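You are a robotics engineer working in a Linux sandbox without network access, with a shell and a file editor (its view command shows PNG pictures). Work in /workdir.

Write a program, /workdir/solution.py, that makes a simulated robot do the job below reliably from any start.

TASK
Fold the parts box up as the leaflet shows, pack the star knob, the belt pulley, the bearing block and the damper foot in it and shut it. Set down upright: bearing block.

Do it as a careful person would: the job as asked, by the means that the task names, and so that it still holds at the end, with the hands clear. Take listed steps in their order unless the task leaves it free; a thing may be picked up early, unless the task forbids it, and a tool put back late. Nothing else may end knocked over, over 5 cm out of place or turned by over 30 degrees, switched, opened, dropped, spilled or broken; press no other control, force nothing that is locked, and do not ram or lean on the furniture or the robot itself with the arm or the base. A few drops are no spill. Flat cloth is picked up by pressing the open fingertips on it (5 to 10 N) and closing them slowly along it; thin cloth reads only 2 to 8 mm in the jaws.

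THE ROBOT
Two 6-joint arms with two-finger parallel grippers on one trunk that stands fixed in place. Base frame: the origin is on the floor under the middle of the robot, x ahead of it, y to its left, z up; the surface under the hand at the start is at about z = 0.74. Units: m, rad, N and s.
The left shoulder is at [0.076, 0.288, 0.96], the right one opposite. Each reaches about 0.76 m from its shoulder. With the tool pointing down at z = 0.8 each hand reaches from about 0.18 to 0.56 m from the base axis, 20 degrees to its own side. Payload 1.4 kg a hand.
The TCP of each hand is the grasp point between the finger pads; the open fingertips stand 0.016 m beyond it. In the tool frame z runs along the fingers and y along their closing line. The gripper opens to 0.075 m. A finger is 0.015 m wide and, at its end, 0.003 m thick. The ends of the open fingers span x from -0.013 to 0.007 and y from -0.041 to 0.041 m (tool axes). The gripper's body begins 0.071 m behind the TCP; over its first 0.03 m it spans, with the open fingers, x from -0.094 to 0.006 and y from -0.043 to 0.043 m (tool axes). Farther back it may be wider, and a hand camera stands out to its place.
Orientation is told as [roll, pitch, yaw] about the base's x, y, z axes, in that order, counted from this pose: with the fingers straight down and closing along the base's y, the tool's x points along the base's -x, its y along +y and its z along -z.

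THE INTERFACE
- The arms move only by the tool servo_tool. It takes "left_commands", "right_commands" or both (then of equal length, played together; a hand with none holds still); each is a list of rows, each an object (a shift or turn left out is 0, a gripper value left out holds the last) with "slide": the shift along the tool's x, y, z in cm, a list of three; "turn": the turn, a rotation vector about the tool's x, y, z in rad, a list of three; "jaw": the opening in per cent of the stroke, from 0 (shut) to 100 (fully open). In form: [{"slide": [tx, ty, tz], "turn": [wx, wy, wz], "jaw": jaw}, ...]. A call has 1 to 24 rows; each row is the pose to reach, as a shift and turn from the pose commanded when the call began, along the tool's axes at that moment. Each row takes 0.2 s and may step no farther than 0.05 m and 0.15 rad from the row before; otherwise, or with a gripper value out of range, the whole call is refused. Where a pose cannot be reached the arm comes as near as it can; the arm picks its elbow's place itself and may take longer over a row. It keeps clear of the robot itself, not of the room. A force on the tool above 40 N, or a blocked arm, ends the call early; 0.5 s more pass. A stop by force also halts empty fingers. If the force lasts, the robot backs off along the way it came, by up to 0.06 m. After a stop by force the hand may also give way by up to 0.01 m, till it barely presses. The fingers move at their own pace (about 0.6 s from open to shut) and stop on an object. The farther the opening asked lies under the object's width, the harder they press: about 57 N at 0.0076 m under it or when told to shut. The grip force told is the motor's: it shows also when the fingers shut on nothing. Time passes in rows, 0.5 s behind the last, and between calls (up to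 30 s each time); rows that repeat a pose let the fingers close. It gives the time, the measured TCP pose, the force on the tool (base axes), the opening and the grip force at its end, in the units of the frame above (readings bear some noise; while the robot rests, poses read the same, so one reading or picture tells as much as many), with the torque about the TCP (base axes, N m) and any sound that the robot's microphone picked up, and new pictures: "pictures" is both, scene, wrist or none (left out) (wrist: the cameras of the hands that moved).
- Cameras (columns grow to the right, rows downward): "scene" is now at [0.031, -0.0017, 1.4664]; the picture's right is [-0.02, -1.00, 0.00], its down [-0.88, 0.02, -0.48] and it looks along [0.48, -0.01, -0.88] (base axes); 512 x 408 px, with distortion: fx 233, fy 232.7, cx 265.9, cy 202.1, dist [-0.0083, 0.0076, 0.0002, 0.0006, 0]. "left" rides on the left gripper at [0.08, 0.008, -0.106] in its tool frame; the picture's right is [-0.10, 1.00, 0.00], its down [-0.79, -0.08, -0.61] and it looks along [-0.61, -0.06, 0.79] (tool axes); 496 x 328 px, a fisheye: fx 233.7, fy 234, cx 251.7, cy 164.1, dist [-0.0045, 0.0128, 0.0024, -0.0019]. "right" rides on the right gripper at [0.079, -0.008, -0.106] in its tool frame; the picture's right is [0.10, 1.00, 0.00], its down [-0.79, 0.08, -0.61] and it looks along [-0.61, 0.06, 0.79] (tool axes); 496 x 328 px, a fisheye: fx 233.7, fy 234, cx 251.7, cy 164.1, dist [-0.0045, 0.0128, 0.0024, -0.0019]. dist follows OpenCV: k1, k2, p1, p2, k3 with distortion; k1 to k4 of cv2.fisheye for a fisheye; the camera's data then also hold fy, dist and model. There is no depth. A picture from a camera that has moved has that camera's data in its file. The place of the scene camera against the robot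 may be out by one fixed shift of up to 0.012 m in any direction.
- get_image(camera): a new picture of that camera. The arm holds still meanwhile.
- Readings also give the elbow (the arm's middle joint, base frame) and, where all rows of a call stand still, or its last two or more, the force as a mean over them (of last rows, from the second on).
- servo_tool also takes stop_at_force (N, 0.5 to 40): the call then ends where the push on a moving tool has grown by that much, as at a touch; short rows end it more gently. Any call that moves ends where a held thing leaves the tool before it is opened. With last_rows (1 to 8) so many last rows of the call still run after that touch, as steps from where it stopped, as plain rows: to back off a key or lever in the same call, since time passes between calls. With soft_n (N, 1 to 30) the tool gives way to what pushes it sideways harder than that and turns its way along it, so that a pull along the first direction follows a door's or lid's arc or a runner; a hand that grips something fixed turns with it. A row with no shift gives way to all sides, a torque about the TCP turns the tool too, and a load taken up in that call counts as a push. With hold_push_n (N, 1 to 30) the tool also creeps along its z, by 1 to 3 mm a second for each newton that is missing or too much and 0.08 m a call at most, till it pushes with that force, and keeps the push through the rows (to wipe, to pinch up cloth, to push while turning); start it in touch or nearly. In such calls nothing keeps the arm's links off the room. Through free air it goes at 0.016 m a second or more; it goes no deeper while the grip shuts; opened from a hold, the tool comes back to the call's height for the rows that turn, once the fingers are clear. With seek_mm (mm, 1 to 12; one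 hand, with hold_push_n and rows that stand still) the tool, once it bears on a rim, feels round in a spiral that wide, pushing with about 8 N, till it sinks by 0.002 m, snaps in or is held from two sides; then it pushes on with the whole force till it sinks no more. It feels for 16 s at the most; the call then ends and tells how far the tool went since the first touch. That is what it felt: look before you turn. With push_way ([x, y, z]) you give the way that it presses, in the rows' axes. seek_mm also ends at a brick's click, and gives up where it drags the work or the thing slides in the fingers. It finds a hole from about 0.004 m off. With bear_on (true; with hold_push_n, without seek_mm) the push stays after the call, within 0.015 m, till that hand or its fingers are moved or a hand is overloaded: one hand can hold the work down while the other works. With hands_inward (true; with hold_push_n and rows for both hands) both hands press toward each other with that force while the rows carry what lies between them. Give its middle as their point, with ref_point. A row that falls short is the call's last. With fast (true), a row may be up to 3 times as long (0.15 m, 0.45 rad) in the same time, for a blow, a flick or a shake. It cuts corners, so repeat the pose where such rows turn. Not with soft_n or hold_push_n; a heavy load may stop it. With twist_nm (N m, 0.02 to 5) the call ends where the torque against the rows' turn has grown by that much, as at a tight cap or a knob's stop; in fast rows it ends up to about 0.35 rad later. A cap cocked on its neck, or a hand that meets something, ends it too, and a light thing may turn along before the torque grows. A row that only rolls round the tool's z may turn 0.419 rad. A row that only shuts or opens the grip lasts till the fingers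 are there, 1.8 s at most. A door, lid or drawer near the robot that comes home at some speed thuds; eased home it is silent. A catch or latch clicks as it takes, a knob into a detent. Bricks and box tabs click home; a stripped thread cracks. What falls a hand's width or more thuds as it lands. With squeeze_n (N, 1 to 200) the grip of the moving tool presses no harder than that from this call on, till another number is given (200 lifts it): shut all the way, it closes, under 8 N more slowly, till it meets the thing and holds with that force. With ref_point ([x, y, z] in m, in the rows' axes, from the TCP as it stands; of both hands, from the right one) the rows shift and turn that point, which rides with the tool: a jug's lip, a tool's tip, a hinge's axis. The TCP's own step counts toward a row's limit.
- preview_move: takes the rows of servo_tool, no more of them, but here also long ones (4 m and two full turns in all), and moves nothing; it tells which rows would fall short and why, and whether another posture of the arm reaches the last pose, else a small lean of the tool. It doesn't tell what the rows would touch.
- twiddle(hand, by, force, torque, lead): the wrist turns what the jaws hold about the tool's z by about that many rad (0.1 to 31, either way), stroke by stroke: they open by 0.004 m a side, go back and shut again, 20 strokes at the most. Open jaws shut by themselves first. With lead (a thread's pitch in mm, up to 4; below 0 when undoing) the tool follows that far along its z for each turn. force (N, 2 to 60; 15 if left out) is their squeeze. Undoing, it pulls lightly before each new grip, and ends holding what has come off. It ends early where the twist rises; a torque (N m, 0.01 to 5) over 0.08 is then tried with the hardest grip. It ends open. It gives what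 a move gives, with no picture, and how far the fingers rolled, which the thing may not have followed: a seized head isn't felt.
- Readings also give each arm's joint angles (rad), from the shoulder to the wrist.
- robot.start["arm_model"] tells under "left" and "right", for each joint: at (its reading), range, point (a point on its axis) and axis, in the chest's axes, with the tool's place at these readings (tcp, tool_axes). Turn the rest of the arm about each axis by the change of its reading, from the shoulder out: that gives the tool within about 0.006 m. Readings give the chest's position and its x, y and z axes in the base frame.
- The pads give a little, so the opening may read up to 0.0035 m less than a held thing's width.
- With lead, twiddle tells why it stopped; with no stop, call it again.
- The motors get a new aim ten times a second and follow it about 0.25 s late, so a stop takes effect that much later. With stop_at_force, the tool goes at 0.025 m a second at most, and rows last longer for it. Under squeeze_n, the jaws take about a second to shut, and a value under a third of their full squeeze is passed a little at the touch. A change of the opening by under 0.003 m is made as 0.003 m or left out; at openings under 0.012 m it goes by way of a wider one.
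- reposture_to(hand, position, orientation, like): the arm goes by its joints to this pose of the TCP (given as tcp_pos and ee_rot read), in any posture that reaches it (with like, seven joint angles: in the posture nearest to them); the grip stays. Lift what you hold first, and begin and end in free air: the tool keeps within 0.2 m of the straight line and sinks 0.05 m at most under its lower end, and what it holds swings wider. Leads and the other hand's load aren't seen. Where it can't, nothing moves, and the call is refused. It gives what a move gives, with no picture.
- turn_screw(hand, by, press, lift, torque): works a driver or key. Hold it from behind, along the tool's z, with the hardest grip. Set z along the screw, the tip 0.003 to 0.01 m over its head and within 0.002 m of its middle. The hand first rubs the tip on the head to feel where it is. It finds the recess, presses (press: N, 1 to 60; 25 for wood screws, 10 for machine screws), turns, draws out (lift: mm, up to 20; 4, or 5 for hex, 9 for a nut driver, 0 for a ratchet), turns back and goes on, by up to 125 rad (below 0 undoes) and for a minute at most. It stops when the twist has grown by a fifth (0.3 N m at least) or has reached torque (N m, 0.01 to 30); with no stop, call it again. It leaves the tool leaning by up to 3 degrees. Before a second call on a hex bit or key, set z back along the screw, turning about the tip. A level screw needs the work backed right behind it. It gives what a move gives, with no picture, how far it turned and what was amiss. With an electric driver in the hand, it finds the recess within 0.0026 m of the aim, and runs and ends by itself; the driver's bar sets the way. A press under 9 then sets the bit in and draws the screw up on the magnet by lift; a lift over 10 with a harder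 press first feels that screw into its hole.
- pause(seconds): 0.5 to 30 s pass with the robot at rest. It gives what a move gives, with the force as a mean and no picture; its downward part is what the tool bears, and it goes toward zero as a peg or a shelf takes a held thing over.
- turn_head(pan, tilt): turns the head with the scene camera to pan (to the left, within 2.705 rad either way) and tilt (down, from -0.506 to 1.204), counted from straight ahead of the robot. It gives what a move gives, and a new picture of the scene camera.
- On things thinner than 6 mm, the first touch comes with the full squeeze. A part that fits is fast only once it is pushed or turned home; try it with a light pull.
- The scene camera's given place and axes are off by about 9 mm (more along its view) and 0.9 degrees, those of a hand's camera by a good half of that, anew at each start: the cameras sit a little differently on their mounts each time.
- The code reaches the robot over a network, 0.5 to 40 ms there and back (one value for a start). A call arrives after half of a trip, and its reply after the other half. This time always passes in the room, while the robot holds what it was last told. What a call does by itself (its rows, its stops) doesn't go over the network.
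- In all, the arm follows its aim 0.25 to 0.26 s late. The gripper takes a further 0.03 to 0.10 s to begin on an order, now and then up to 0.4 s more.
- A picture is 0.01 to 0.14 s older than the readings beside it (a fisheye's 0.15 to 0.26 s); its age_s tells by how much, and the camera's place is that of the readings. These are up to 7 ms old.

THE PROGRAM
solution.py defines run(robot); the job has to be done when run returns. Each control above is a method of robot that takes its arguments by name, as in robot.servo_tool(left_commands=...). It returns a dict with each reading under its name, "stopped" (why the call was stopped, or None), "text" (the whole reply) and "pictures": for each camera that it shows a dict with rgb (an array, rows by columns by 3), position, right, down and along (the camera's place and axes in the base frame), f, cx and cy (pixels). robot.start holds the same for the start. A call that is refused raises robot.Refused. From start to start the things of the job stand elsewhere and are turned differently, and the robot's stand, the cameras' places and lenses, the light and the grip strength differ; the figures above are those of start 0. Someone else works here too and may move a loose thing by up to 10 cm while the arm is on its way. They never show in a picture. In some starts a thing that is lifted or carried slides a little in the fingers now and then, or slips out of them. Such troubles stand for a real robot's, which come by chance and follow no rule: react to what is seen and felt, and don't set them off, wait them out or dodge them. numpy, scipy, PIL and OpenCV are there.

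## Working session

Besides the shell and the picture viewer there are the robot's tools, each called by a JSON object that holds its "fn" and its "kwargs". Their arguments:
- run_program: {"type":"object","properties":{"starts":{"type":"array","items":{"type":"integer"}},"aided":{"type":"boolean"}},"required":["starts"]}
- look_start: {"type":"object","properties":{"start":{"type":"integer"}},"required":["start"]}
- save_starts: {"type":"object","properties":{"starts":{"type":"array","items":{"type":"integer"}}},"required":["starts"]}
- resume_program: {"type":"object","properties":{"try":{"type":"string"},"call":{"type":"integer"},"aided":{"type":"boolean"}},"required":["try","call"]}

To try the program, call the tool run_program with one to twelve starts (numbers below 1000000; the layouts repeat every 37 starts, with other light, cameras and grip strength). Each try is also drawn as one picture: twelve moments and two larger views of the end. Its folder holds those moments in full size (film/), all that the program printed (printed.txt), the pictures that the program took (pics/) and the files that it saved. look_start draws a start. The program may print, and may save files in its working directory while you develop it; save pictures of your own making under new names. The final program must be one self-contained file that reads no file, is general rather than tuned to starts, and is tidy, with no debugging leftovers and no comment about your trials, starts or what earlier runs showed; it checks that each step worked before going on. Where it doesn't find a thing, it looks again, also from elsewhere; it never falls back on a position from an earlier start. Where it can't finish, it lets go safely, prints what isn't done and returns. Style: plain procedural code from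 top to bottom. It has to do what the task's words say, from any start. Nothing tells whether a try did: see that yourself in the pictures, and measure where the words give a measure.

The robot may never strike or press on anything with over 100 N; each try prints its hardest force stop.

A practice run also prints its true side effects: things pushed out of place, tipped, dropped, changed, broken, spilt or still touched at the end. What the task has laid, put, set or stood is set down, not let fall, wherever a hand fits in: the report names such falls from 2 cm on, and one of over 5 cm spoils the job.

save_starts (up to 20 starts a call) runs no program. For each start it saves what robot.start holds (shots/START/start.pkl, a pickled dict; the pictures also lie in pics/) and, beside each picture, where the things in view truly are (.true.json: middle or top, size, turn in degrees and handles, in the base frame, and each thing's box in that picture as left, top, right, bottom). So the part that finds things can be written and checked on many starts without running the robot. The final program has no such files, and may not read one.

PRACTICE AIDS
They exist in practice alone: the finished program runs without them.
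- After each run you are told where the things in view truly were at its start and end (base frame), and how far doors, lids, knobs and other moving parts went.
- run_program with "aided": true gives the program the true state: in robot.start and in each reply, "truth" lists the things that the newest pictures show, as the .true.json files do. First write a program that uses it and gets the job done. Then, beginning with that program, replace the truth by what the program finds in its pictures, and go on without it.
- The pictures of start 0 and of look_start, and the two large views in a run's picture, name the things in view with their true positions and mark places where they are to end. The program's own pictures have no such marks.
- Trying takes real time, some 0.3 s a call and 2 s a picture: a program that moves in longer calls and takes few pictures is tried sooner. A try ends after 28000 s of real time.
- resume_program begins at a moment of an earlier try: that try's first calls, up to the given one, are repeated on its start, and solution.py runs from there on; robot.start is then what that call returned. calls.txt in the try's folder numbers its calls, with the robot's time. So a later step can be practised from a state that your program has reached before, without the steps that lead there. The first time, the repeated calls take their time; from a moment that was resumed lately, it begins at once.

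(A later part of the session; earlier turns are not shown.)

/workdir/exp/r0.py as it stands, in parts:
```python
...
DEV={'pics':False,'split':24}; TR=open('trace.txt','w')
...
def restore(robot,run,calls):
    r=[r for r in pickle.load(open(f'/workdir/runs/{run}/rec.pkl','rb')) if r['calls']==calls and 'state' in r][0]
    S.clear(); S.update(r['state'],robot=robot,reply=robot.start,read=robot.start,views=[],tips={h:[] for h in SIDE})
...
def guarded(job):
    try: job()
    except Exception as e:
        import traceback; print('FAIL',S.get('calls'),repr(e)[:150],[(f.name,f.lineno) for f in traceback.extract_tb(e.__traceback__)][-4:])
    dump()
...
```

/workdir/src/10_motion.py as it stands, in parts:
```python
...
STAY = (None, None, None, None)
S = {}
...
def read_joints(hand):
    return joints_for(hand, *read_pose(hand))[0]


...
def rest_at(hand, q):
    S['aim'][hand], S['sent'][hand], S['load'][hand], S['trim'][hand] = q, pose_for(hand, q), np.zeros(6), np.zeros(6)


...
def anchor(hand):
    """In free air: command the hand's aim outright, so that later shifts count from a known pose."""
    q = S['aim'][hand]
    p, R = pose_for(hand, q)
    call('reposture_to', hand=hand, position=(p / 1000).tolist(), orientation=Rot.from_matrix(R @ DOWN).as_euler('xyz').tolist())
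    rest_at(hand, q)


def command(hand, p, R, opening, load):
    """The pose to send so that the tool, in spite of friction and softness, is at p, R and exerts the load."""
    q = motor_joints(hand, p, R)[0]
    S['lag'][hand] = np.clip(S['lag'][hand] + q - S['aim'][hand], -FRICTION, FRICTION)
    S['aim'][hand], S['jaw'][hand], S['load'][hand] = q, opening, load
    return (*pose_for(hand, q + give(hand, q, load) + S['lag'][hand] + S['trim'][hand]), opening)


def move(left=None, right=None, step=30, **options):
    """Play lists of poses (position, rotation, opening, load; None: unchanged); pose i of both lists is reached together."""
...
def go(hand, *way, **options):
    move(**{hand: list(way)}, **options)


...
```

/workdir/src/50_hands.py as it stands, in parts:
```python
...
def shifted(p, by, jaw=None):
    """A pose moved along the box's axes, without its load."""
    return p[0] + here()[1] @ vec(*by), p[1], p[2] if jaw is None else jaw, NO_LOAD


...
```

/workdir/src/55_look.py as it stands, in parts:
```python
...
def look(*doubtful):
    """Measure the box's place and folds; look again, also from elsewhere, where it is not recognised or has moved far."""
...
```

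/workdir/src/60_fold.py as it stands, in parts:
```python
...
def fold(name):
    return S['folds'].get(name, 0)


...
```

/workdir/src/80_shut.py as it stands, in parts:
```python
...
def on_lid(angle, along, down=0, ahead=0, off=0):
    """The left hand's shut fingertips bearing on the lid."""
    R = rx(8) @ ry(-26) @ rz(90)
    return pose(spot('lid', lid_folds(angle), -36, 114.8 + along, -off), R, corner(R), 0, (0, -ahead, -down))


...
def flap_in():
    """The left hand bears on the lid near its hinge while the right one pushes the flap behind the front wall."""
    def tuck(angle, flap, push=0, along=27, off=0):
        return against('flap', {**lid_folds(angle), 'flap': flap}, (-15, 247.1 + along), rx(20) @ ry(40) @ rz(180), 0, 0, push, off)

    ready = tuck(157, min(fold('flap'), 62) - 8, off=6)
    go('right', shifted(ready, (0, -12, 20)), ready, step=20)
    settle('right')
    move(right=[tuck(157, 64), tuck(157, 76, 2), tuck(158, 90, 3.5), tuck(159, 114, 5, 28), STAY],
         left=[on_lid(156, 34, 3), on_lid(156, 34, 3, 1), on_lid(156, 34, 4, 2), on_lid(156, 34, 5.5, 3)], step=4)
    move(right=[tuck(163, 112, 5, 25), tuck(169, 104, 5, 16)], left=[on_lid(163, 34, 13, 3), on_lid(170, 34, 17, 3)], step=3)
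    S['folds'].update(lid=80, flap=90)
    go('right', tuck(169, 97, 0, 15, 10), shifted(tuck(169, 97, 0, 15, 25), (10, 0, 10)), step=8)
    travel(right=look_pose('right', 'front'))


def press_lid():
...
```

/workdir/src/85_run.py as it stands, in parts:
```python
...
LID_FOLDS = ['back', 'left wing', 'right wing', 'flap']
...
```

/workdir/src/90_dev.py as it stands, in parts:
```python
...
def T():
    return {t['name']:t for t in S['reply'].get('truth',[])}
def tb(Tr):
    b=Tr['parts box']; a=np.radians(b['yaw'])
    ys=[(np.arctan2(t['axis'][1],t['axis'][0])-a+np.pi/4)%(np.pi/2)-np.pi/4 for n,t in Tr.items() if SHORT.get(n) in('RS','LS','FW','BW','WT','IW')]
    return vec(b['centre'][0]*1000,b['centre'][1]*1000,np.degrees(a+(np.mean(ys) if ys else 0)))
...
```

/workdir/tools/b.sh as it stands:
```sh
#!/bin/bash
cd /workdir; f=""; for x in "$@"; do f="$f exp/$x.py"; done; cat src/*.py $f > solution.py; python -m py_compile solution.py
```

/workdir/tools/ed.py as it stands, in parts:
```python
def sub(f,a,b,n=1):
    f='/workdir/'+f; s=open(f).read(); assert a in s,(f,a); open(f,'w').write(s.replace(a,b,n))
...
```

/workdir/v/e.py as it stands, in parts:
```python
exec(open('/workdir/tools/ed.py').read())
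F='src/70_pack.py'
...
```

```bash
cd /workdir; sed -n 1,75p src/20_vision.py
```

```text
# ---------------------------------------------------------------- the box
# Box frame: origin on the table under the middle of the floor, X to the box's right, Y toward the lid.

def make_panels():
    """name: (parent, point on the hinge, way the panel runs from it, outline starting and ending at the hinge)."""
    panels = {
        'floor': (None, (0, 0), (0, 1), [(-86.5, -71.6), (86.5, -71.6), (86.5, 71.6), (-86.5, 71.6)]),
        'front': ('floor', (0, -71.6), (0, -1), [(-86.8, -71.6), (-86.8, -114.7), (86.8, -114.7), (86.8, -71.6)]),
        'rim': ('front', (0, -114.7), (0, -1), [(-83, -114.7), (-83, -121.5), (83, -121.5), (83, -114.7)]),
        'inner': ('rim', (0, -121.5), (0, -1), [(-83, -121.5), (-82, -162), (-66, -162), (-64, -165), (-32, -165), (-30, -162),
                                                (30, -162), (32, -165), (64, -165), (66, -162), (82, -162), (83, -121.5)]),
        'back': ('floor', (0, 71.6), (0, 1), [(86.5, 71.6), (86.5, 114.8), (-86.5, 114.8), (-86.5, 71.6)]),
        'lid': ('back', (0, 114.8), (0, 1), [(81.7, 114.8), (81.7, 247.1), (-81.7, 247.1), (-81.7, 114.8)]),
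        'flap': ('lid', (0, 247.1), (0, 1), [(77, 247.1), (65.5, 282), (-65.5, 282), (-77, 247.1)]),
    }
    right = {
        'side': ('floor', (86.5, 0), (1, 0), [(86.5, -68.2), (129.5, -68.2), (129.5, 68.2), (86.5, 68.2)]),
        'front ear': ('side', (108, -68.2), (0, -1), [(90.3, -68.2), (90.3, -123.5), (118, -123.5), (127.5, -104), (127.5, -68.2)]),
        'back ear': ('side', (108, 68.2), (0, 1), [(127.5, 68.2), (127.5, 100), (118, 118), (90.3, 118), (90.3, 68.2)]),
        'wing': ('lid', (81.7, 180), (1, 0), [(81.7, 122), (94, 127), (106, 141), (116.5, 160), (116.5, 226), (81.7, 241)]),
    }
    for word, s in (('right ', 1), ('left ', -1)):
        for name, (parent, at, way, outline) in right.items():
            panels[word + name] = (word + parent if parent == 'side' else parent, (s * at[0], at[1]), (s * way[0], way[1]),
                                   [(s * x, y) for x, y in outline][::s])
    return panels


PANELS = make_panels()
UP = vec(0, 0, 1)


def frames(folds):
    """Per panel the turn and shift that take points of the flat blank to their folded place."""
    out = {}
    for name, (parent, at, way, _) in PANELS.items():
        R, t = out.get(parent, (np.eye(3), np.zeros(3)))
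        own, pivot = turn(np.cross(vec(*way, 0), UP) * np.radians(folds.get(name, 0))), vec(*at, 1.5)
        out[name] = R @ own, t + R @ (pivot - own @ pivot)
    return out


def make_marks():
    """Short pieces of the dark lines on the blank: (panel, kind, middle, direction, half length)."""
    lines = []
    for name, (parent, at, way, outline) in PANELS.items():
        hinges = [(vec(*p[1]), vec(*p[2])) for p in PANELS.values() if p[0] == name]
        if parent:
            a, b = vec(*outline[0], 3), vec(*outline[-1], 3)
            lines.append((name, 'twin' if name in ('rim', 'inner') else 'crease', a + unit(b - a) * 6, b - unit(b - a) * 6))
            for a, b in zip(np.array(outline[:-1]), np.array(outline[1:])):
                if norm(b - a) > 12 and not any(abs((a - h) @ w) + abs((b - h) @ w) < 0.1 for h, w in hinges):
                    lines.append((name, 'edge', vec(*a, 1.5), vec(*b, 1.5)))
    for s in (1, -1):
        lines.append(('floor', 'slot', vec(33 * s, -64.6, 2.2), vec(64 * s, -64.6, 2.2)))
    marks = []
    for name, kind, a, b in lines:
        n = max(1, round(norm(b - a) / 16))
        marks += [(name, kind, a + (b - a) * (i + 0.5) / n, unit(b - a), norm(b - a) / n / 2) for i in range(n)]
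    return [np.array(column) for column in zip(*marks)]


MARKS = make_marks()
OWNER = np.array([list(PANELS).index(name) for name in MARKS[0]])


def hidden(points, eye, placed):
    """Which points lie behind some panel, seen from the eye."""
    out = np.zeros(len(points), bool)
    for name, (R, t) in placed.items():
        a, e = (points - t) @ R, (eye - t) @ R
        outline = np.array(PANELS[name][3], float)
        way = unit(np.roll(outline, -1, 0) - outline)
```

```bash
cd /workdir && cat src/60_fold.py; cat exp/s5.py exp/s6.py
```

```text
# ---------------------------------------------------------------- folding the walls
# Card keeps about 0.6 of a bend that is held for some seconds, so each crease is bent well beyond its final angle.

TILTS = (0, 8, 16, 24, 31)


def fold(name):
    return S['folds'].get(name, 0)


def floor_hold(hand, x, y, R=None):
    """Poses for shut fingertips that hold the box down by its floor."""
    if R is None:
        R = easiest(hand, [rx(t) @ ry(-26 * SIDE[hand]) @ rz(90) for t in TILTS], lambda R: [pose((x, y, z), R) for z in (3, 75)])
    return lambda z=3, push=(0, 0, 0): pose((x, y, z), R, corner(R), 0, push)


def edge_finger(s, R):
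    """Poses for the inner fingertip at a side's edge: on an arc about a hinge, pushing toward the hinge and along the arc."""
    def arc(a, radius, inward=0, along=0, hinge=86.5, up=0):
        point = (s * (hinge + radius * cos(a) + 1.5 * sin(a)), 0, 1.5 + radius * sin(a) - 1.5 * cos(a) + up)
        return pose(point, R, corner(R, -15 * s), 30, (-s * (inward * cos(a) + along * sin(a)), 0, along * cos(a) - inward * sin(a)))
    return arc


def crease_side(s, attempt):
    """Pin a side wall to the table and lift the blank by its opposite edge, so that the wall stays a little raised.

    A flat edge is taken along by friction, the hand turning with it; a raised one lets the finger under.
    """
    hand, other, pin = HAND[-s], HAND[s], floor_hold(HAND[s], 101 * s, 0)
    flat = fold(hand + ' side') < 8
    radius, push = (216, 9 + 2 * attempt) if flat else (205, 0.5)

    def finger(tilt, a):
        return edge_finger(-s, rz(8 * s) @ rx(tilt) @ ry(-s * (15 - 0.85 * a if flat else 35)) @ rz(90))

    tilt = easiest(hand, (6, 14, 22), lambda t: [finger(t, a)(a, 216, hinge=-86.5) for a in (0, 38)])
    arc = finger(tilt, 0)
    travel(70, **{other: pin(15), hand: arc(0, 52, up=12)})
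    settle(hand)
    go(other, pin(), pin(push=(0, 0, -20)), step=10)
    go(hand, *([arc(0, 49), arc(0, 49, 0, -2), arc(0, 42, 4, -2), arc(0, 42, push, -2)] if flat else [arc(0, 51, up=3), arc(0, 38, up=3)]), step=5)
    move(**{other: [pin(push=(-0.4 * s * push, 0, -22))], hand: [arc(0, radius, push, -7 * flat, -86.5, 3 - 3 * flat)]})
    go(hand, *[finger(tilt, a)(a, radius, push, 1, -86.5) for a in (1, 10, 20, 29, 38)], step=20)
    call('pause', seconds=4)
    go(hand, *[finger(tilt, a)(a, radius, push * a / 30, 0, -86.5) for a in (30, 20, 12)], finger(tilt, 10)(10, 232, hinge=-86.5, up=25), step=15)
    go(other, pin(), pin(15), pin(60), step=10)
    S['folds'][other + ' side'] = 18


def fold_side(s, attempt):
    """Get a finger under a side wall's edge and bend the wall far in."""
    hand, other, name = HAND[s], HAND[-s], HAND[s] + ' side'
    straighten(flat_place())
    hold = floor_hold(other, 45 if s < 0 else -36, 0)
    tilt = easiest(hand, TILTS, lambda t: [pose((x * s, 0, z), rx(t) @ ry(by * s) @ rz(90), (0, -15 * s, 16))
                                           for x, z, by in ((120, 70, 35), (55, 20, 44))])
    arc = edge_finger(s, rx(tilt) @ ry(35 * s) @ rz(90))

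    def over(a, push):
        return against(name, {name: a}, (s * 120.5, 0), rx(tilt) @ ry((35 + max(a - 85, 0) / 7) * s) @ rz(90), 30, -s, push)

    travel(85, **{other: hold(10), hand: arc(0, 52, up=12)})
    go(other, hold(), hold(push=(0, 0, -22)), step=10)
    go(hand, arc(0, 50, up=3), arc(0, 38, 2, up=3), arc(15, 38, 3, 2), arc(30, 36, 2, 3), step=6)
    go(hand, *[arc(a, 34, 0, 4.5) for a in range(45, 80, 10)], *[over(a, 5.5) for a in range(85, 136, 10)], over(147, 10), over(156, 11.5), STAY, step=8)
    if norm(where(hand)[0] - aim(hand)[0]) < 9:
        go(hand, over(156, 11.5 - np.clip(1.6 * (norm(force(hand)) - 19), 0, 6)))
    call('pause', seconds=6)
    go(hand, *[over(a, 0) for a in range(145, 80, -15)], arc(0, 34, up=70), step=12)
    go(other, hold(), hold(70))
    S['folds'].update({name: 86, hand + ' front ear': -15, hand + ' back ear': -15})


def sweep_ear(hand, name, at_angle):
    """Bend an ear far in with the shut fingertips; at_angle(angle, push, off) gives their pose."""
    first, top = fold(name) - 14, 152
    travel(100, **{hand: at_angle(first, 0, 10)})
    go(hand, *[at_angle(a, 1, 0) for a in np.linspace(first, top, int((top - first) / 8) + 2)], step=10)
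    call('pause', seconds=6)
    go(hand, *[at_angle(a, 0, 0) for a in np.linspace(top, 72, 9)], shifted(at_angle(72, 0, 2), (0, 0, 65)), step=15)
    S['folds'][name] = 84


def fold_front_ear(s, attempt):
    """The ear is started with the fingertips alone, low down; else the side leans in and the ear catches on the front wall."""
    hand, other, name = HAND[s], HAND[-s], HAND[s] + ' front ear'
    straighten(flat_place())
    hold = floor_hold(other, -28 * s, 25)

    def touch(a, R, push=0, off=0):
        late = np.clip((a - 50) / 40, 0, 1)
        return against(name, {**S['folds'], name: a}, (s * (96 + 20 * late), -116.2 + 10 * late), sided(s, R), 0, 0, push, off)

    def starting(*tilts):
        return lambda a, *args: touch(a, rx(np.interp(a, (0, 44), tilts)) @ ry(32) @ rz(np.interp(a, (0, 44), (76, 48))), *args)

    def sweeping(back, yaw):
        return lambda a, *args: touch(a, rx(14 - back + max(a, 0) / 7.5) @ ry(31 - max(a, 0) / 11.5) @ rz(128 + yaw + max(a, 0) / 2.9), *args)

    start = easiest(hand, [starting(*c) for c in ((-4, 6), (-8, 3), (-12, 0))], lambda at: [at(a) for a in (-25, 0, 20, 44)])
    sweep = easiest(hand, [sweeping(*c) for c in ((0, 0), (6, 0), (6, 15), (12, 10), (-4, -10))[attempt:]], lambda at: [at(a) for a in (10, 50, 90, 150)])
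    ready = (start if fold(name) < 25 else sweep)(fold(name) - 14, 0, 10)
    travel(85, **{other: hold(10), hand: shifted(ready, (0, 0, 75))})
    go(other, hold(), hold(push=(0, 0, -15)), step=10)
    if fold(name) < 25:
        go(hand, ready)
        go(hand, *[start(a, 1) for a in np.linspace(fold(name) - 8, 44, 9)], *[STAY] * 6, start(25), start(8, 0, 8), step=10)
        S['folds'][name] = 24
    sweep_ear(hand, name, sweep)
    go(other, hold(), hold(70))


def take_wall(hand, y, tilt):
    """Grip the side wall on the hand's own side from above. Gives a function for the grip's pose."""
    s = -SIDE[hand]
    R = easiest(hand, [rx(tilt + more) @ rz(90) for more in (0, 6)], lambda R: [pose((86 * s, y, z), R) for z in (10, 60)])

    def grip(opening=0):
        return pose((86 * s, y, 25), R, (0, 0, 0), opening)

    travel(90, **{hand: shifted(grip(26), (0, 0, 50))})
    settle(hand)
    go(hand, grip(26), step=15)
    jaws(**{hand: 0})
    if not 0.5 < gap(hand) < 8:
        raise Trouble('the side wall is not between the fingers')
    return grip


def leave_wall(hand, grip):
    jaws(**{hand: 26})
    go(hand, shifted(grip(26), (0, 0, 55)))


def slide_box(hand, grip, goal):
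    """Bring the box, held by a wall, to another place."""
    S['places'].append(goal)
    go(hand, shifted(grip(), (0, 0, 1)), grip(), step=15)


def straighten(goal):
    """If the box has slid off its work place, take it by the left wall and bring it back."""
    off = S['places'][-1] - goal
    if fold('left side') > 70 and (norm(off[:2]) > 16 or abs(wrap(off[2])) > 7):
        travel(right=aside('right'))
        grip = take_wall('left', 0, 5)
        slide_box('left', grip, goal)
        leave_wall('left', grip)
        look()


def nudge_right_side():
    """Push the right side wall fully upright, so that its ear lies below the rim."""
    def at_angle(R, a, off=0):
        return against('right side', {'right side': a}, (121, -30), R, 0, 0, 0, off)

    R = easiest('right', [rx(t) @ ry(32) @ rz(90) for t in TILTS], lambda R: [shifted(at_angle(R, 75, 8), (0, 0, z)) for z in (0, 50)])
    travel(85, right=at_angle(R, 75, 8))
    go('right', at_angle(R, 88), at_angle(R, 97), STAY, at_angle(R, 75, 8), shifted(at_angle(R, 75, 8), (15, 0, 50)), step=6)


def crease_front(attempt):
    """Tip the box forward, so that the table bends the front wall up and a finger can get under it."""
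    travel(right=aside('right'))
    grip = take_wall('left', -38, -15)
    slide_box('left', grip, work_place('front'))
    if fold('front') < 15:
        top = 50 + 4 * attempt
        go('left', *[pitched(grip(), a, 3) for a in np.linspace(0, top, 5)], step=10)
        call('pause', seconds=3)
        go('left', *[pitched(grip(), a, 1) for a in np.linspace(top, 0, 6)], step=15)
        S['folds']['front'] = 22
    nudge_right_side()
    leave_wall('left', grip)


def roll_front(attempt):
    """Raise the front wall, roll the inner wall over the ears and squeeze the two together."""
    straighten(work_place('front'))
    hold = floor_hold('left', -38, 32, lean(-158, 25, 43))
    x, out = easiest('right', ((35, 28), (39, 31)), lambda c: [pose((c[0], -68, z), ry(c[1]) @ rz(180)) for z in (5, 50)])
    leaning, upright = ry(out) @ lean(-90, 8, 180), ry(out) @ rz(180)

    def under(front, rim, inner, along, push=2):
        opening = np.clip(front * 0.6, 14, 46) if rim < 10 else 46 - rim / 18
        return against('inner', {'front': front, 'rim': rim, 'inner': inner}, (x, -121.5 - along), leaning, opening, -1, push)

    def astride(opening, z, push=0):
        return pose((x, -74, z), upright, corner(upright, opening / 2), opening, (0, 0, -push))

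    travel(100, left=hold(10), right=pose((x, -174, 17), leaning, (0, -7, 16), 14))
    go('left', hold(), hold(push=(0, 0, -20)), step=10)
    go('right', pose((x, -71 - 90 * cos(fold('front')), 12), leaning, (0, -7, 16), 14), step=8)
    go('right', *[under(*key) for key in ((45, 6, 5, 27), (70, 8, 7, 30), (88, 8, 7, 33), (90, 15, 12, 33, 4), (90, 35, 13, 33, 4),
                                          (90, 55, 14, 31, 4), (90, 75, 15, 28, 5))], step=6)
    S['folds'].update(front=90, rim=80, inner=100)
    go('right', astride(37, 40, 7), astride(35, 31, 7), astride(33, 22, 6), astride(31, 12, 5), astride(30, 3.5, 4), STAY, step=5, squeeze_n=200)
    go('right', astride(20, 3.5, 2), astride(10, 3.5, 2), step=3)
    jaws(200, right=6)
    press = rim_press('left', -62, 33)
    go('left', hold(), shifted(hold(54), (-26, 0, 0)), shifted(press(62), (-25, 45, 0)), press(56))
    settle('left')
    go('left', press(49), press(47, 10), press(46, 22), step=10)
    for opening in (10.5, 13, 6) * 3:
        if S['heard'].count('click') < 2:
            jaws(200, right=opening)
    wide = 24 if 'click' in S['heard'] else 50
    move(right=[(*astride(10, 5)[:2], wide, NO_LOAD)] + [STAY] * 3, left=[press(46, 28)])
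    move(right=[backed(astride(10, 5), 90, wide)], left=[press(46, 36)])
    call('pause', seconds=4)
    go('left', press(47), shifted(press(80), (-30, 0, 20)))


def rim_press(hand, x, out):
    """Poses for shut fingertips that bear on the front wall's rim."""
    R = easiest(hand, [rx(t) @ ry(-SIDE[hand] * (out + t / 2)) @ rz(90) for t in (0, 5, 10, 15, 20)], lambda R: [pose((x, -68, z), R) for z in (45, 80)])
    return lambda z, push=0: pose((x, -65.5, z), R, jaw=0, push=(0, 0, -push))


def press_rim(hand, press):
    """Press the rim until the inner wall's tabs click into the floor."""
    settle(hand)
    go(hand, press(49), press(47, 10), press(46, 20), press(46, 28), STAY, STAY, step=10)
    call('pause', seconds=2)
    go(hand, press(47), press(80), step=10)
    S['folds'].update(front=90, rim=90, inner=90)


def seat_front(attempt):
    press = rim_press('left', (-30, 10, -50)[attempt % 3], 10)
    travel(80, right=aside('right'), left=press(56))
    press_rim('left', press)


def fold_back_ear(s, attempt):
    hand, other, name = HAND[s], HAND[-s], HAND[s] + ' back ear'
    turns = [rx(t) @ turn(np.radians([25, 28, 0] if s > 0 else [3, -15, 0])) @ rz(78) for t in TILTS]
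    travel(**{hand: aside(hand)})
    grip = take_wall(other, -30, 10) if s > 0 else take_wall(other, -15, 30)
    slide_box(other, grip, work_place('lid'))
    R = easiest(hand, turns, lambda R: [pose((x * s, y, z), R) for x, y in ((108, 105), (70, 110)) for z in (20, 80)])
    sweep_ear(hand, name, lambda a, push, off: against(name, {**S['folds'], name: a}, (108 * s, 106.2), R, 0, 0, push, off))
    travel(**{hand: aside(hand)})
    leave_wall(other, grip)


# ---------------------------------------------------------------- folding the lid

def wing_grip(s, folds, opening=0):
    heading = 70 if s > 0 else np.interp(S['places'][-1][1], (100, 225), (66, 47))
    return pinch(HAND[s] + ' wing', folds, (105 * s, 200), -90 - s * heading, s, opening)


def flap_grip(folds, opening=0):
    return pinch('flap', folds, (-44, 276), -56, -1, opening)


UPRIGHT = {'back': 72, 'lid': 18}


def raise_lid():
    """The left hand tips the box a little; the right one forks the right wing, raises back wall and lid, and grips the wing."""
    travel(right=aside('right'))
    grip = take_wall('left', -30, 10)
    slide_box('left', grip, work_place('lid'))
    start, end = turn(np.radians([32, 46, 0])) @ rz(60), here()[1].T @ wing_grip(1, UPRIGHT)[1] @ DOWN

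    def fork(tip, angle, off=0):
        late = (angle / 90) ** 2
        R = rx(-tip) @ blend(start, end, late)
        return pitched(against('right wing', {'back': 0.8 * angle, 'lid': 0.2 * angle}, (96 - 8 * late, 182 + 15 * late), R, 60 - 40 * late, -1, min(angle / 10, 1.5), off), tip)

    go('left', pitched(grip(), 18), step=15)
    travel(120, right=shifted(fork(18, 0, 6), (45, 0, 0)))
    go('right', fork(18, 0, 6), step=15)
    steps = ((18, 0), (18, 8), (9, 20), (0, 34), (0, 45), (0, 60), (0, 70), (0, 80), (0, 90))
    S['folds'].update(UPRIGHT)
    move(left=[pitched(grip(), tip) for tip, _ in steps], right=[fork(*key) for key in steps], step=15)
    go('right', wing_grip(1, S['folds'], 14))
    jaws(right=0)
    if not 0.5 < gap('right') < 8:
        raise Trouble('the right wing is not between the fingers')
    steps = np.linspace(S['places'][-1], work_place('wings'), 4)[1:]
    for place in steps:
        S['places'].append(place)
        move(left=[grip()], right=[wing_grip(1, S['folds'])], step=15)
    leave_wall('left', grip)
    go('left', shifted(grip(), (-70, -15, 75), 34))


def swing_wing(s):
    hand, name, top = HAND[s], HAND[s] + ' wing', 112
    go(hand, *[wing_grip(s, {**UPRIGHT, name: a}) for a in np.linspace(0, top, 10)], STAY, step=15)
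    call('pause', seconds=5)
    go(hand, *[wing_grip(s, {**UPRIGHT, name: a}) for a in np.linspace(top, 62, 5)], step=15)
    S['folds'][name] = 62


def swing_flap(t):
    """The left hand's pose at the share t of the flap's swing; it keeps the lid taut, as the flap's crease would buckle it."""
    B, slope = here()[1], 86 - 35 * t
    p, R, _, _ = flap_grip({'back': 72 - 23 * t, 'lid': 18 - 16 * t, 'flap': 114 * t})
    return p, R, 0, np.r_[B @ vec(0, cos(slope), sin(slope)) * 1.5 * t, B[:, 0] * 600 * t]


def take_edge(hand, grip, what):
    """Come at a panel from its free edge and grip it."""
    travel(backed(grip, 45)[0][2] - TABLE, **{hand: backed(grip, 45, 34)})
    settle(hand)
    go(hand, backed(grip, 0, 34), step=15)
    jaws(50, **{hand: 0})
    if not 0.5 < gap(hand) < 8:
        raise Trouble(what + ' is not between the fingers')


def fold_lid(attempt):
    """Raise the lid and crease its wings and its flap."""
    raise_lid()
    take_edge('left', wing_grip(-1, S['folds']), 'the left wing')
    swing_wing(-1)
    swing_wing(1)
    jaws(left=22)
    go('left', backed(wing_grip(-1, S['folds'], 22), 45))
    take_edge('left', flap_grip(UPRIGHT), 'the flap')
    jaws(right=22)
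    go('right', backed(wing_grip(1, S['folds'], 22), 45))
    hold = floor_hold('right', 32, -30, rx(22) @ ry(24) @ rz(90))
    travel(120, right=hold(15))
    go('right', hold(), hold(push=(0, 0, -14)), step=10)
    S['folds'].update(back=49, lid=2)
    go('left', *[swing_flap(t) for t in np.linspace(0, 1, 10)], STAY, step=15)
    call('pause', seconds=5)
    S['folds'].update(back=46, lid=5, flap=66)
    go('left', flap_grip({**S['folds'], 'flap': 92}), flap_grip(S['folds']), step=15)
    jaws(left=30)
    move(left=[backed(flap_grip(S['folds'], 30), 50)], right=[hold(), hold(70)])


def work_place(stage):
    """Where the box is to stand: as far right as the things there allow, and far enough from the table's edge."""
    least, over_edge, beside = {'flat': (402, 100, 160), 'front': (432, 112, 122), 'lid': (365, 74, 132),
                                'wings': (360, 47, 120), 'shut': (385, 80, 104)}[stage]
    y = max(S['taken'] + beside, 70)
    least += np.interp(y, (130, 230), (18, 0)) * (stage in ('flat', 'front'))
    return vec(max(least, S['edge'] + over_edge), y, -90 + (min(8 + y / 16, 17) if stage == 'wings' else 0))
def run(robot):
    def job():
        resume(robot,('108_start80',236),('108_start90',230)); pack(); shut_box(); park(*SIDE)
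    guarded(job)
def run(robot):
    def job():
        resume(robot,('112_start96',196),('112_start86',189)); S['folds']['right back ear']=85; fold_back()
    guarded(job)
```

```bash
cd /workdir && cat tools/ed.py; cat > exp/s8.py <<'EOF'
def mid_shut(robot,run_,calls):
    restore(robot,run_,calls)
    S['reply']=robot.get_image(camera='scene'); Tr=T()
    place=tb(Tr)+S['err']; place[2]-=3; S['places'].append(place); S['sights']=['creases','front']
    S['folds'].update({'back':90,'lid': 67, 'left wing': 90, 'right wing': 90})
    rest_at('right',read_joints('right')); anchor('right')
    S['sent']['left']=command('left',*on_lid(156,34,3))[:2]
def run(robot):
    def job():
        mid_shut(robot,'124_start112',354); DEV['split']=4
        flap_in(); DEV['split']=24; press_lid(); look(*LID_FOLDS)
    guarded(job)
EOF
tools/b.sh r0 s8
```

```text
def sub(f,a,b,n=1):
    f='/workdir/'+f; s=open(f).read(); assert a in s,(f,a); open(f,'w').write(s.replace(a,b,n))
def between(f,a,b,new):
    f='/workdir/'+f; s=open(f).read(); i=s.index(a); j=s.index(b,i+1) if b else len(s); open(f,'w').write(s[:i]+new+s[j:])
```

{"fn": "resume_program", "kwargs": {"try": "123_start112", "call": 370, "aided": true}}

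```text
start 112: the program ran to its end; ended at 900 s after 28 calls; force stops 0; side effects: none; picture: runs/127_start112/film.png
truly, at the start (base frame, m): parts box middle [0.495, 0.146, 0.741], turned 1.0 degrees; star knob middle [0.307, -0.128, 0.756], turned -88.0 degrees; parts box inside top [0.495, 0.147, 0.743], turned 1.0 degrees; belt pulley middle [0.31, -0.2, 0.755], turned -88.0 degrees; bearing block middle [0.405, -0.124, 0.758], turned 2.0 degrees; damper foot middle [0.408, -0.196, 0.756], turned -88.0 degrees; order tray middle [0.359, -0.162, 0.747], turned -88.0 degrees; parts box left front ear middle [0.389, 0.049, 0.741], turned to -0.0 degrees (shut 90.0, open 0.0); blue t-shirt middle [0.438, -0.399, 0.777], its own corners (two of the hem, then the upper outer ends) [[0.414, -0.428, 0.745], [0.425, -0.369, 0.745], [0.408, -0.31, 0.745], [0.484, -0.445, 0.745]], the middle of its top edge [0.452, -0.372, 0.804], 19% lying open; parts box left side middle [0.387, 0.144, 0.741], turned to 0.0 degrees (shut 90.0, open 0.0); shirt basket middle [0.43, -0.39, 0.77], turned -90.0 degrees; parts box inner wall middle [0.498, 0.003, 0.741], turned to 0.0 degrees (shut 90.0, open 0.0); parts box left back ear middle [0.386, 0.237, 0.741], turned to 0.0 degrees (shut 90.0, open 0.0); parts box front wall middle [0.497, 0.052, 0.741], turned to -0.0 degrees (shut 90.0, open 0.0); parts box wall top middle [0.497, 0.028, 0.741], turned to -0.0 degrees (shut 90.0, open 0.0); parts box back wall middle [0.494, 0.239, 0.741], turned to -0.0 degrees (shut 90.0, open 0.0)
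truly, at the end (base frame, m): parts box middle [0.391, 0.075, 0.741], turned -87.0 degrees; parts box lid flap middle [0.314, 0.071, 0.788], turned to 1.4 degrees (shut 90.0, open 0.0); parts box wall top middle [0.323, 0.071, 0.785], turned to 89.2 degrees (shut 90.0, open 0.0); parts box front wall middle [0.319, 0.071, 0.763], turned to 89.3 degrees (shut 90.0, open 0.0); parts box left lid wing middle [0.389, 0.158, 0.77], turned to 87.6 degrees (shut 90.0, open 0.0); parts box right lid wing middle [0.399, -0.007, 0.77], turned to 87.4 degrees (shut 90.0, open 0.0); parts box left side middle [0.386, 0.161, 0.763], turned to 90.2 degrees (shut 90.0, open 0.0); parts box lid middle [0.397, 0.076, 0.786], turned to 90.3 degrees (shut 90.0, open 0.0); parts box right side middle [0.396, -0.011, 0.763], turned to 89.6 degrees (shut 90.0, open 0.0); order tray middle [0.359, -0.162, 0.747], turned -88.0 degrees; folded blue t-shirt middle [0.405, 0.545, 0.771], turned -89.0 degrees; shirt basket middle [0.43, -0.39, 0.77], turned -90.0 degrees; blue t-shirt middle [0.438, -0.399, 0.777], its own corners (two of the hem, then the upper outer ends) [[0.414, -0.428, 0.745], [0.425, -0.369, 0.745], [0.408, -0.31, 0.745], [0.484, -0.445, 0.745]], the middle of its top edge [0.452, -0.372, 0.804], 19% lying open; folded blue t-shirt middle [0.415, 0.549, 0.75], turned -91.0 degrees
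truly, parts that move: parts box left front ear turns from 90 (shut) to 0 (open) degrees: -0 at the start, -34.2 to 147 on the way, 89.5 at the end; parts box left side turns from 90 (shut) to 0 (open) degrees: 0 at the start, 0 to 148 on the way, 90.2 at the end; parts box inner wall turns from 90 (shut) to 0 (open) degrees: 0 at the start, 0 to 108.6 on the way, 89.9 at the end; parts box left back ear turns from 90 (shut) to 0 (open) degrees: 0 at the start, -34.2 to 149.9 on the way, 89.4 at the end; parts box front wall turns from 90 (shut) to 0 (open) degrees: -0 at the start, -0 to 90.7 on the way, 89.3 at the end; parts box wall top turns from 90 (shut) to 0 (open) degrees: -0 at the start, -0 to 97.5 on the way, 89.2 at the end; parts box back wall turns from 90 (shut) to 0 (open) degrees: -0 at the start, -0.8 to 90.7 on the way, 88.3 at the end; parts box left lid wing turns from 90 (shut) to 0 (open) degrees: 0 at the start, 0 to 111.1 on the way, 87.6 at the end
381:RBE97 BW90 LID90 LW88(93) RW87 FL1(8) s0.34;
```

```bash
cd /workdir && cut -c1-150 runs/127_start112/trace.txt | grep -v travel | head -50
```

```text
355 anchor:4 RBE90 LBE90 BW91 LID66 LW88 box d0,0,3   
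356 flap_in:6 R[64,-90,116] e0,1,-0 F2,-3,0 g47 RW87 box d0,0,3   
357 flap_in:6 R[19,-91,114] e0,0,1 F3,-1,-0 g20  box d0,0,3   
358 flap_in:6 R[-15,-85,104] e0,0,0 F-1,0,2 g0  box d0,0,3   
359 flap_in:6 R[-15,-79,94] e0,0,-0 F1,-1,1 g0  box d0,0,3   
360 settle<flap_in:7 R[-15,-79,94] e0,0,-1 F1,-1,1 g0  box d0,0,3   
361 flap_in:8 L[-36,47,61] e-1,-5,-2 F-2,-2,4 g0 R[-15,-73,81] e0,-1,-1 F2,-2,1 g0 LID69 FL61 box d0,0,3   
362 flap_in:8 L[-36,47,61] e0,-6,-4 F0,0,2 g0 R[-15,-67,71] e-1,1,1 F2,-4,3 g0 LID75 FL70 box d0,0,3   
363 flap_in:8 L[-36,47,61] e-1,-3,-5 F-1,1,3 g0 R[-15,-57,64] e-3,1,5 F3,-6,4 g0 BW86 LID81 box d-1,6,2   
364 flap_in:8 L[-36,47,61] e-1,-3,-5 F-2,1,2 g0 R[-15,-57,64] e-3,1,5 F3,-7,4 g0  box d-1,6,2   
365 flap_in:10 L[-36,45,55] e-2,-2,-2 F-6,3,20 g0 R[-15,-62,56] e-6,4,10 F6,-6,14 g0  box d-2,6,2   
366 flap_in:10 L[-36,44,53] e-3,-3,-2 F-7,2,24 g0 R[-15,-63,54] e-8,5,10 F6,-7,12 g0  box d-2,6,2   
367 flap_in:12 R[-8,-85,63] e0,1,1 F-2,2,-1 g0 BW91 LID86 FL33 box d-1,5,2   
368 flap_in:12 R[-5,-90,67] e0,0,-1 F1,-1,-2 g0  box d-1,5,2   
374 press_lid:1 L[-36,-22,59] e-5,-7,-4 F-1,1,3 g0 FL40 box d-1,4,3   
375 press_lid:4 L[-36,-22,47] e-5,-6,0 F-6,1,18 g0 LID89 FL-6 box d-1,4,3   
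376 press_lid:5 BW89 FL-18 box d-1,4,3   
377 press_lid:6 L[-36,-13,109] e-2,-4,-1 F0,2,-1 g0 FL1 box d-1,4,3   
379 snap<views_from:10 L[-114,-33,97] e-1,-5,-1 F0,-2,1 g75 R[114,-33,97] e0,0,-0 F0,-1,2 g75  box d-1,4,3   
381 snap<views_from:10 L[-68,-86,151] e-2,-4,-0 F0,1,1 g75 R[68,-86,151] e0,-1,1 F0,1,-0 g75  box d-1,4,3   
```

```bash
cd /workdir && python - <<'EOF'
exec(open('/workdir/tools/ed.py').read())
sub('src/80_shut.py','''    ready = tuck(157, min(fold('flap'), 62) - 8, off=6)
    go('right', shifted(ready, (0, -12, 20)), ready, step=20)
''','''    ready = tuck(157, min(fold('flap'), 62) - 8, off=6)
    move(right=[shifted(ready, (0, -12, 20)), ready], left=[on_lid(155, 34, 0.5)], step=20)
''')
sub('src/80_shut.py','''    move(right=[tuck(157, 64), tuck(157, 76, 2), tuck(158, 90, 3.5), tuck(159, 114, 5, 28), STAY],
         left=[on_lid(156, 34, 3), on_lid(156, 34, 3, 1), on_lid(156, 34, 4, 2), on_lid(156, 34, 5.5, 3)], step=4)''',
'''    move(right=[tuck(157, 64), tuck(157, 76, 1), tuck(157, 90, 3), tuck(159, 114, 5, 28), STAY],
         left=[STAY, STAY, on_lid(156, 34, 2, 1), on_lid(156, 34, 5.5, 3)], step=4)''')
sub('exp/s8.py',"DEV['split']=4","DEV['split']=3")
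sub('exp/s8.py',"; press_lid(); look(*LID_FOLDS)","")
EOF
tools/b.sh r0 s8
```

```text
(no output)
```

{"fn": "resume_program", "kwargs": {"try": "123_start112", "call": 370, "aided": true}}

```text
start 112: the program ran to its end; ended at 880 s after 22 calls; force stops 0; side effects: order box lid is still touched; picture: runs/128_start112/film.png
truly, at the start (base frame, m): parts box middle [0.495, 0.146, 0.741], turned 1.0 degrees; star knob middle [0.307, -0.128, 0.756], turned -88.0 degrees; parts box inside top [0.495, 0.147, 0.743], turned 1.0 degrees; belt pulley middle [0.31, -0.2, 0.755], turned -88.0 degrees; bearing block middle [0.405, -0.124, 0.758], turned 2.0 degrees; damper foot middle [0.408, -0.196, 0.756], turned -88.0 degrees; order tray middle [0.359, -0.162, 0.747], turned -88.0 degrees; parts box left front ear middle [0.389, 0.049, 0.741], turned to -0.0 degrees (shut 90.0, open 0.0); blue t-shirt middle [0.438, -0.399, 0.777], its own corners (two of the hem, then the upper outer ends) [[0.414, -0.428, 0.745], [0.425, -0.369, 0.745], [0.408, -0.31, 0.745], [0.484, -0.445, 0.745]], the middle of its top edge [0.452, -0.372, 0.804], 19% lying open; parts box left side middle [0.387, 0.144, 0.741], turned to 0.0 degrees (shut 90.0, open 0.0); shirt basket middle [0.43, -0.39, 0.77], turned -90.0 degrees; parts box inner wall middle [0.498, 0.003, 0.741], turned to 0.0 degrees (shut 90.0, open 0.0); parts box left back ear middle [0.386, 0.237, 0.741], turned to 0.0 degrees (shut 90.0, open 0.0); parts box front wall middle [0.497, 0.052, 0.741], turned to -0.0 degrees (shut 90.0, open 0.0); parts box wall top middle [0.497, 0.028, 0.741], turned to -0.0 degrees (shut 90.0, open 0.0); parts box back wall middle [0.494, 0.239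, 0.741], turned to -0.0 degrees (shut 90.0, open 0.0)
truly, at the end (base frame, m): parts box middle [0.385, 0.075, 0.741], turned -86.0 degrees; parts box inside top [0.386, 0.075, 0.743], turned -86.0 degrees; parts box lid middle [0.389, 0.075, 0.781], turned to 92.3 degrees (shut 90.0, open 0.0); parts box back wall middle [0.456, 0.08, 0.763], turned to 90.6 degrees (shut 90.0, open 0.0); parts box left lid wing middle [0.381, 0.157, 0.765], turned to 87.5 degrees (shut 90.0, open 0.0); parts box left side middle [0.379, 0.161, 0.763], turned to 90.2 degrees (shut 90.0, open 0.0); parts box left front ear middle [0.312, 0.129, 0.763], turned to 89.5 degrees (shut 90.0, open 0.0); parts box lid flap middle [0.323, 0.07, 0.761], turned to 88.1 degrees (shut 90.0, open 0.0); parts box wall top middle [0.316, 0.07, 0.785], turned to 89.2 degrees (shut 90.0, open 0.0); parts box inner wall middle [0.32, 0.07, 0.763], turned to 89.9 degrees (shut 90.0, open 0.0); parts box front wall middle [0.313, 0.07, 0.763], turned to 89.3 degrees (shut 90.0, open 0.0); parts box right lid wing middle [0.393, -0.008, 0.765], turned to 87.5 degrees (shut 90.0, open 0.0); parts box right side middle [0.391, -0.012, 0.763], turned to 89.6 degrees (shut 90.0, open 0.0); order tray middle [0.359, -0.162, 0.747], turned -88.0 degrees; folded blue t-shirt middle [0.405, 0.545, 0.771], turned -89.0 degrees; folded blue t-shirt middle [0.415, 0.549, 0.75], turned -91.0 degrees
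truly, parts that move: parts box left front ear turns from 90 (shut) to 0 (open) degrees: -0 at the start, -0 to 89.5 on the way, 89.5 at the end; parts box left side turns from 90 (shut) to 0 (open) degrees: 0 at the start, 0 to 90.3 on the way, 90.2 at the end; parts box inner wall turns from 90 (shut) to 0 (open) degrees: 0 at the start, 0 to 89.9 on the way, 89.9 at the end; parts box left back ear turns from 90 (shut) to 0 (open) degrees: 0 at the start, 0 to 90 on the way, 90 at the end; parts box front wall turns from 90 (shut) to 0 (open) degrees: -0 at the start, -0 to 89.3 on the way, 89.3 at the end; parts box wall top turns from 90 (shut) to 0 (open) degrees: -0 at the start, -0 to 89.2 on the way, 89.2 at the end; parts box back wall turns from 90 (shut) to 0 (open) degrees: -0 at the start, -0 to 90.6 on the way, 90.6 at the end; parts box lid turns from 90 (shut) to 0 (open) degrees: 66.1 at the start, 66.1 to 92.3 on the way, 92.3 at the end
```

```bash
cd /workdir && cut -c1-150 runs/128_start112/trace.txt | grep -v travel | tail -n +4
```

```text
358 flap_in:6 L[-36,47,61] e0,-4,-1 F-2,3,5 g0 R[8,-91,114] e1,0,-1 F2,-2,1 g14  box d0,0,3   
359 flap_in:6 L[-36,47,61] e0,-4,-1 F-2,0,3 g0 R[-15,-85,104] e0,-1,-0 F2,-2,0 g0  box d0,0,3   
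360 flap_in:6 L[-36,47,61] e0,-4,-1 F-2,1,3 g0 R[-15,-79,94] e1,-1,-1 F2,-2,1 g0  box d0,0,3   
361 settle<flap_in:7 R[-15,-79,94] e-1,0,1 F2,-1,0 g0  box d0,0,3   
362 flap_in:8 L[-36,47,61] e0,-4,-1 F-1,1,1 g0 R[-15,-75,83] e-1,0,-0 F2,-2,2 g0 FL64 box d0,0,3   
363 flap_in:8 L[-36,47,61] e0,-4,-1 F0,2,2 g0 R[-15,-69,76] e-1,0,1 F1,-3,2 g0 FL80 box d0,0,3   
364 flap_in:8 L[-36,47,61] e1,-5,-2 F-2,0,4 g0 R[-15,-62,69] e-1,0,1 F2,-5,1 g0 LID70 FL96 box d0,0,3   
365 flap_in:8 L[-36,47,61] e0,-5,-3 F0,1,4 g0 R[-15,-57,64] e-2,3,2 F2,-6,1 g0 LID72 FL111 box d0,0,3   
366 flap_in:10 L[-36,45,57] e-1,-6,-3 F-3,1,13 g0 R[-15,-60,58] e-1,2,0 F-1,-3,1 g0 LID75 FL106 box d0,0,3   
367 flap_in:10 L[-36,44,53] e-1,-6,-5 F-2,1,14 g0 R[-15,-63,54] e2,0,-2 F2,-3,1 g0 LID84 FL94 box d1,0,3   
368 flap_in:12 R[-12,-80,60] e-1,2,0 F0,0,-1 g0 LID92 FL88 box d-1,-2,4   
369 flap_in:12 R[-5,-90,67] e-1,1,1 F-3,1,-2 g0  box d-1,-2,4   
```

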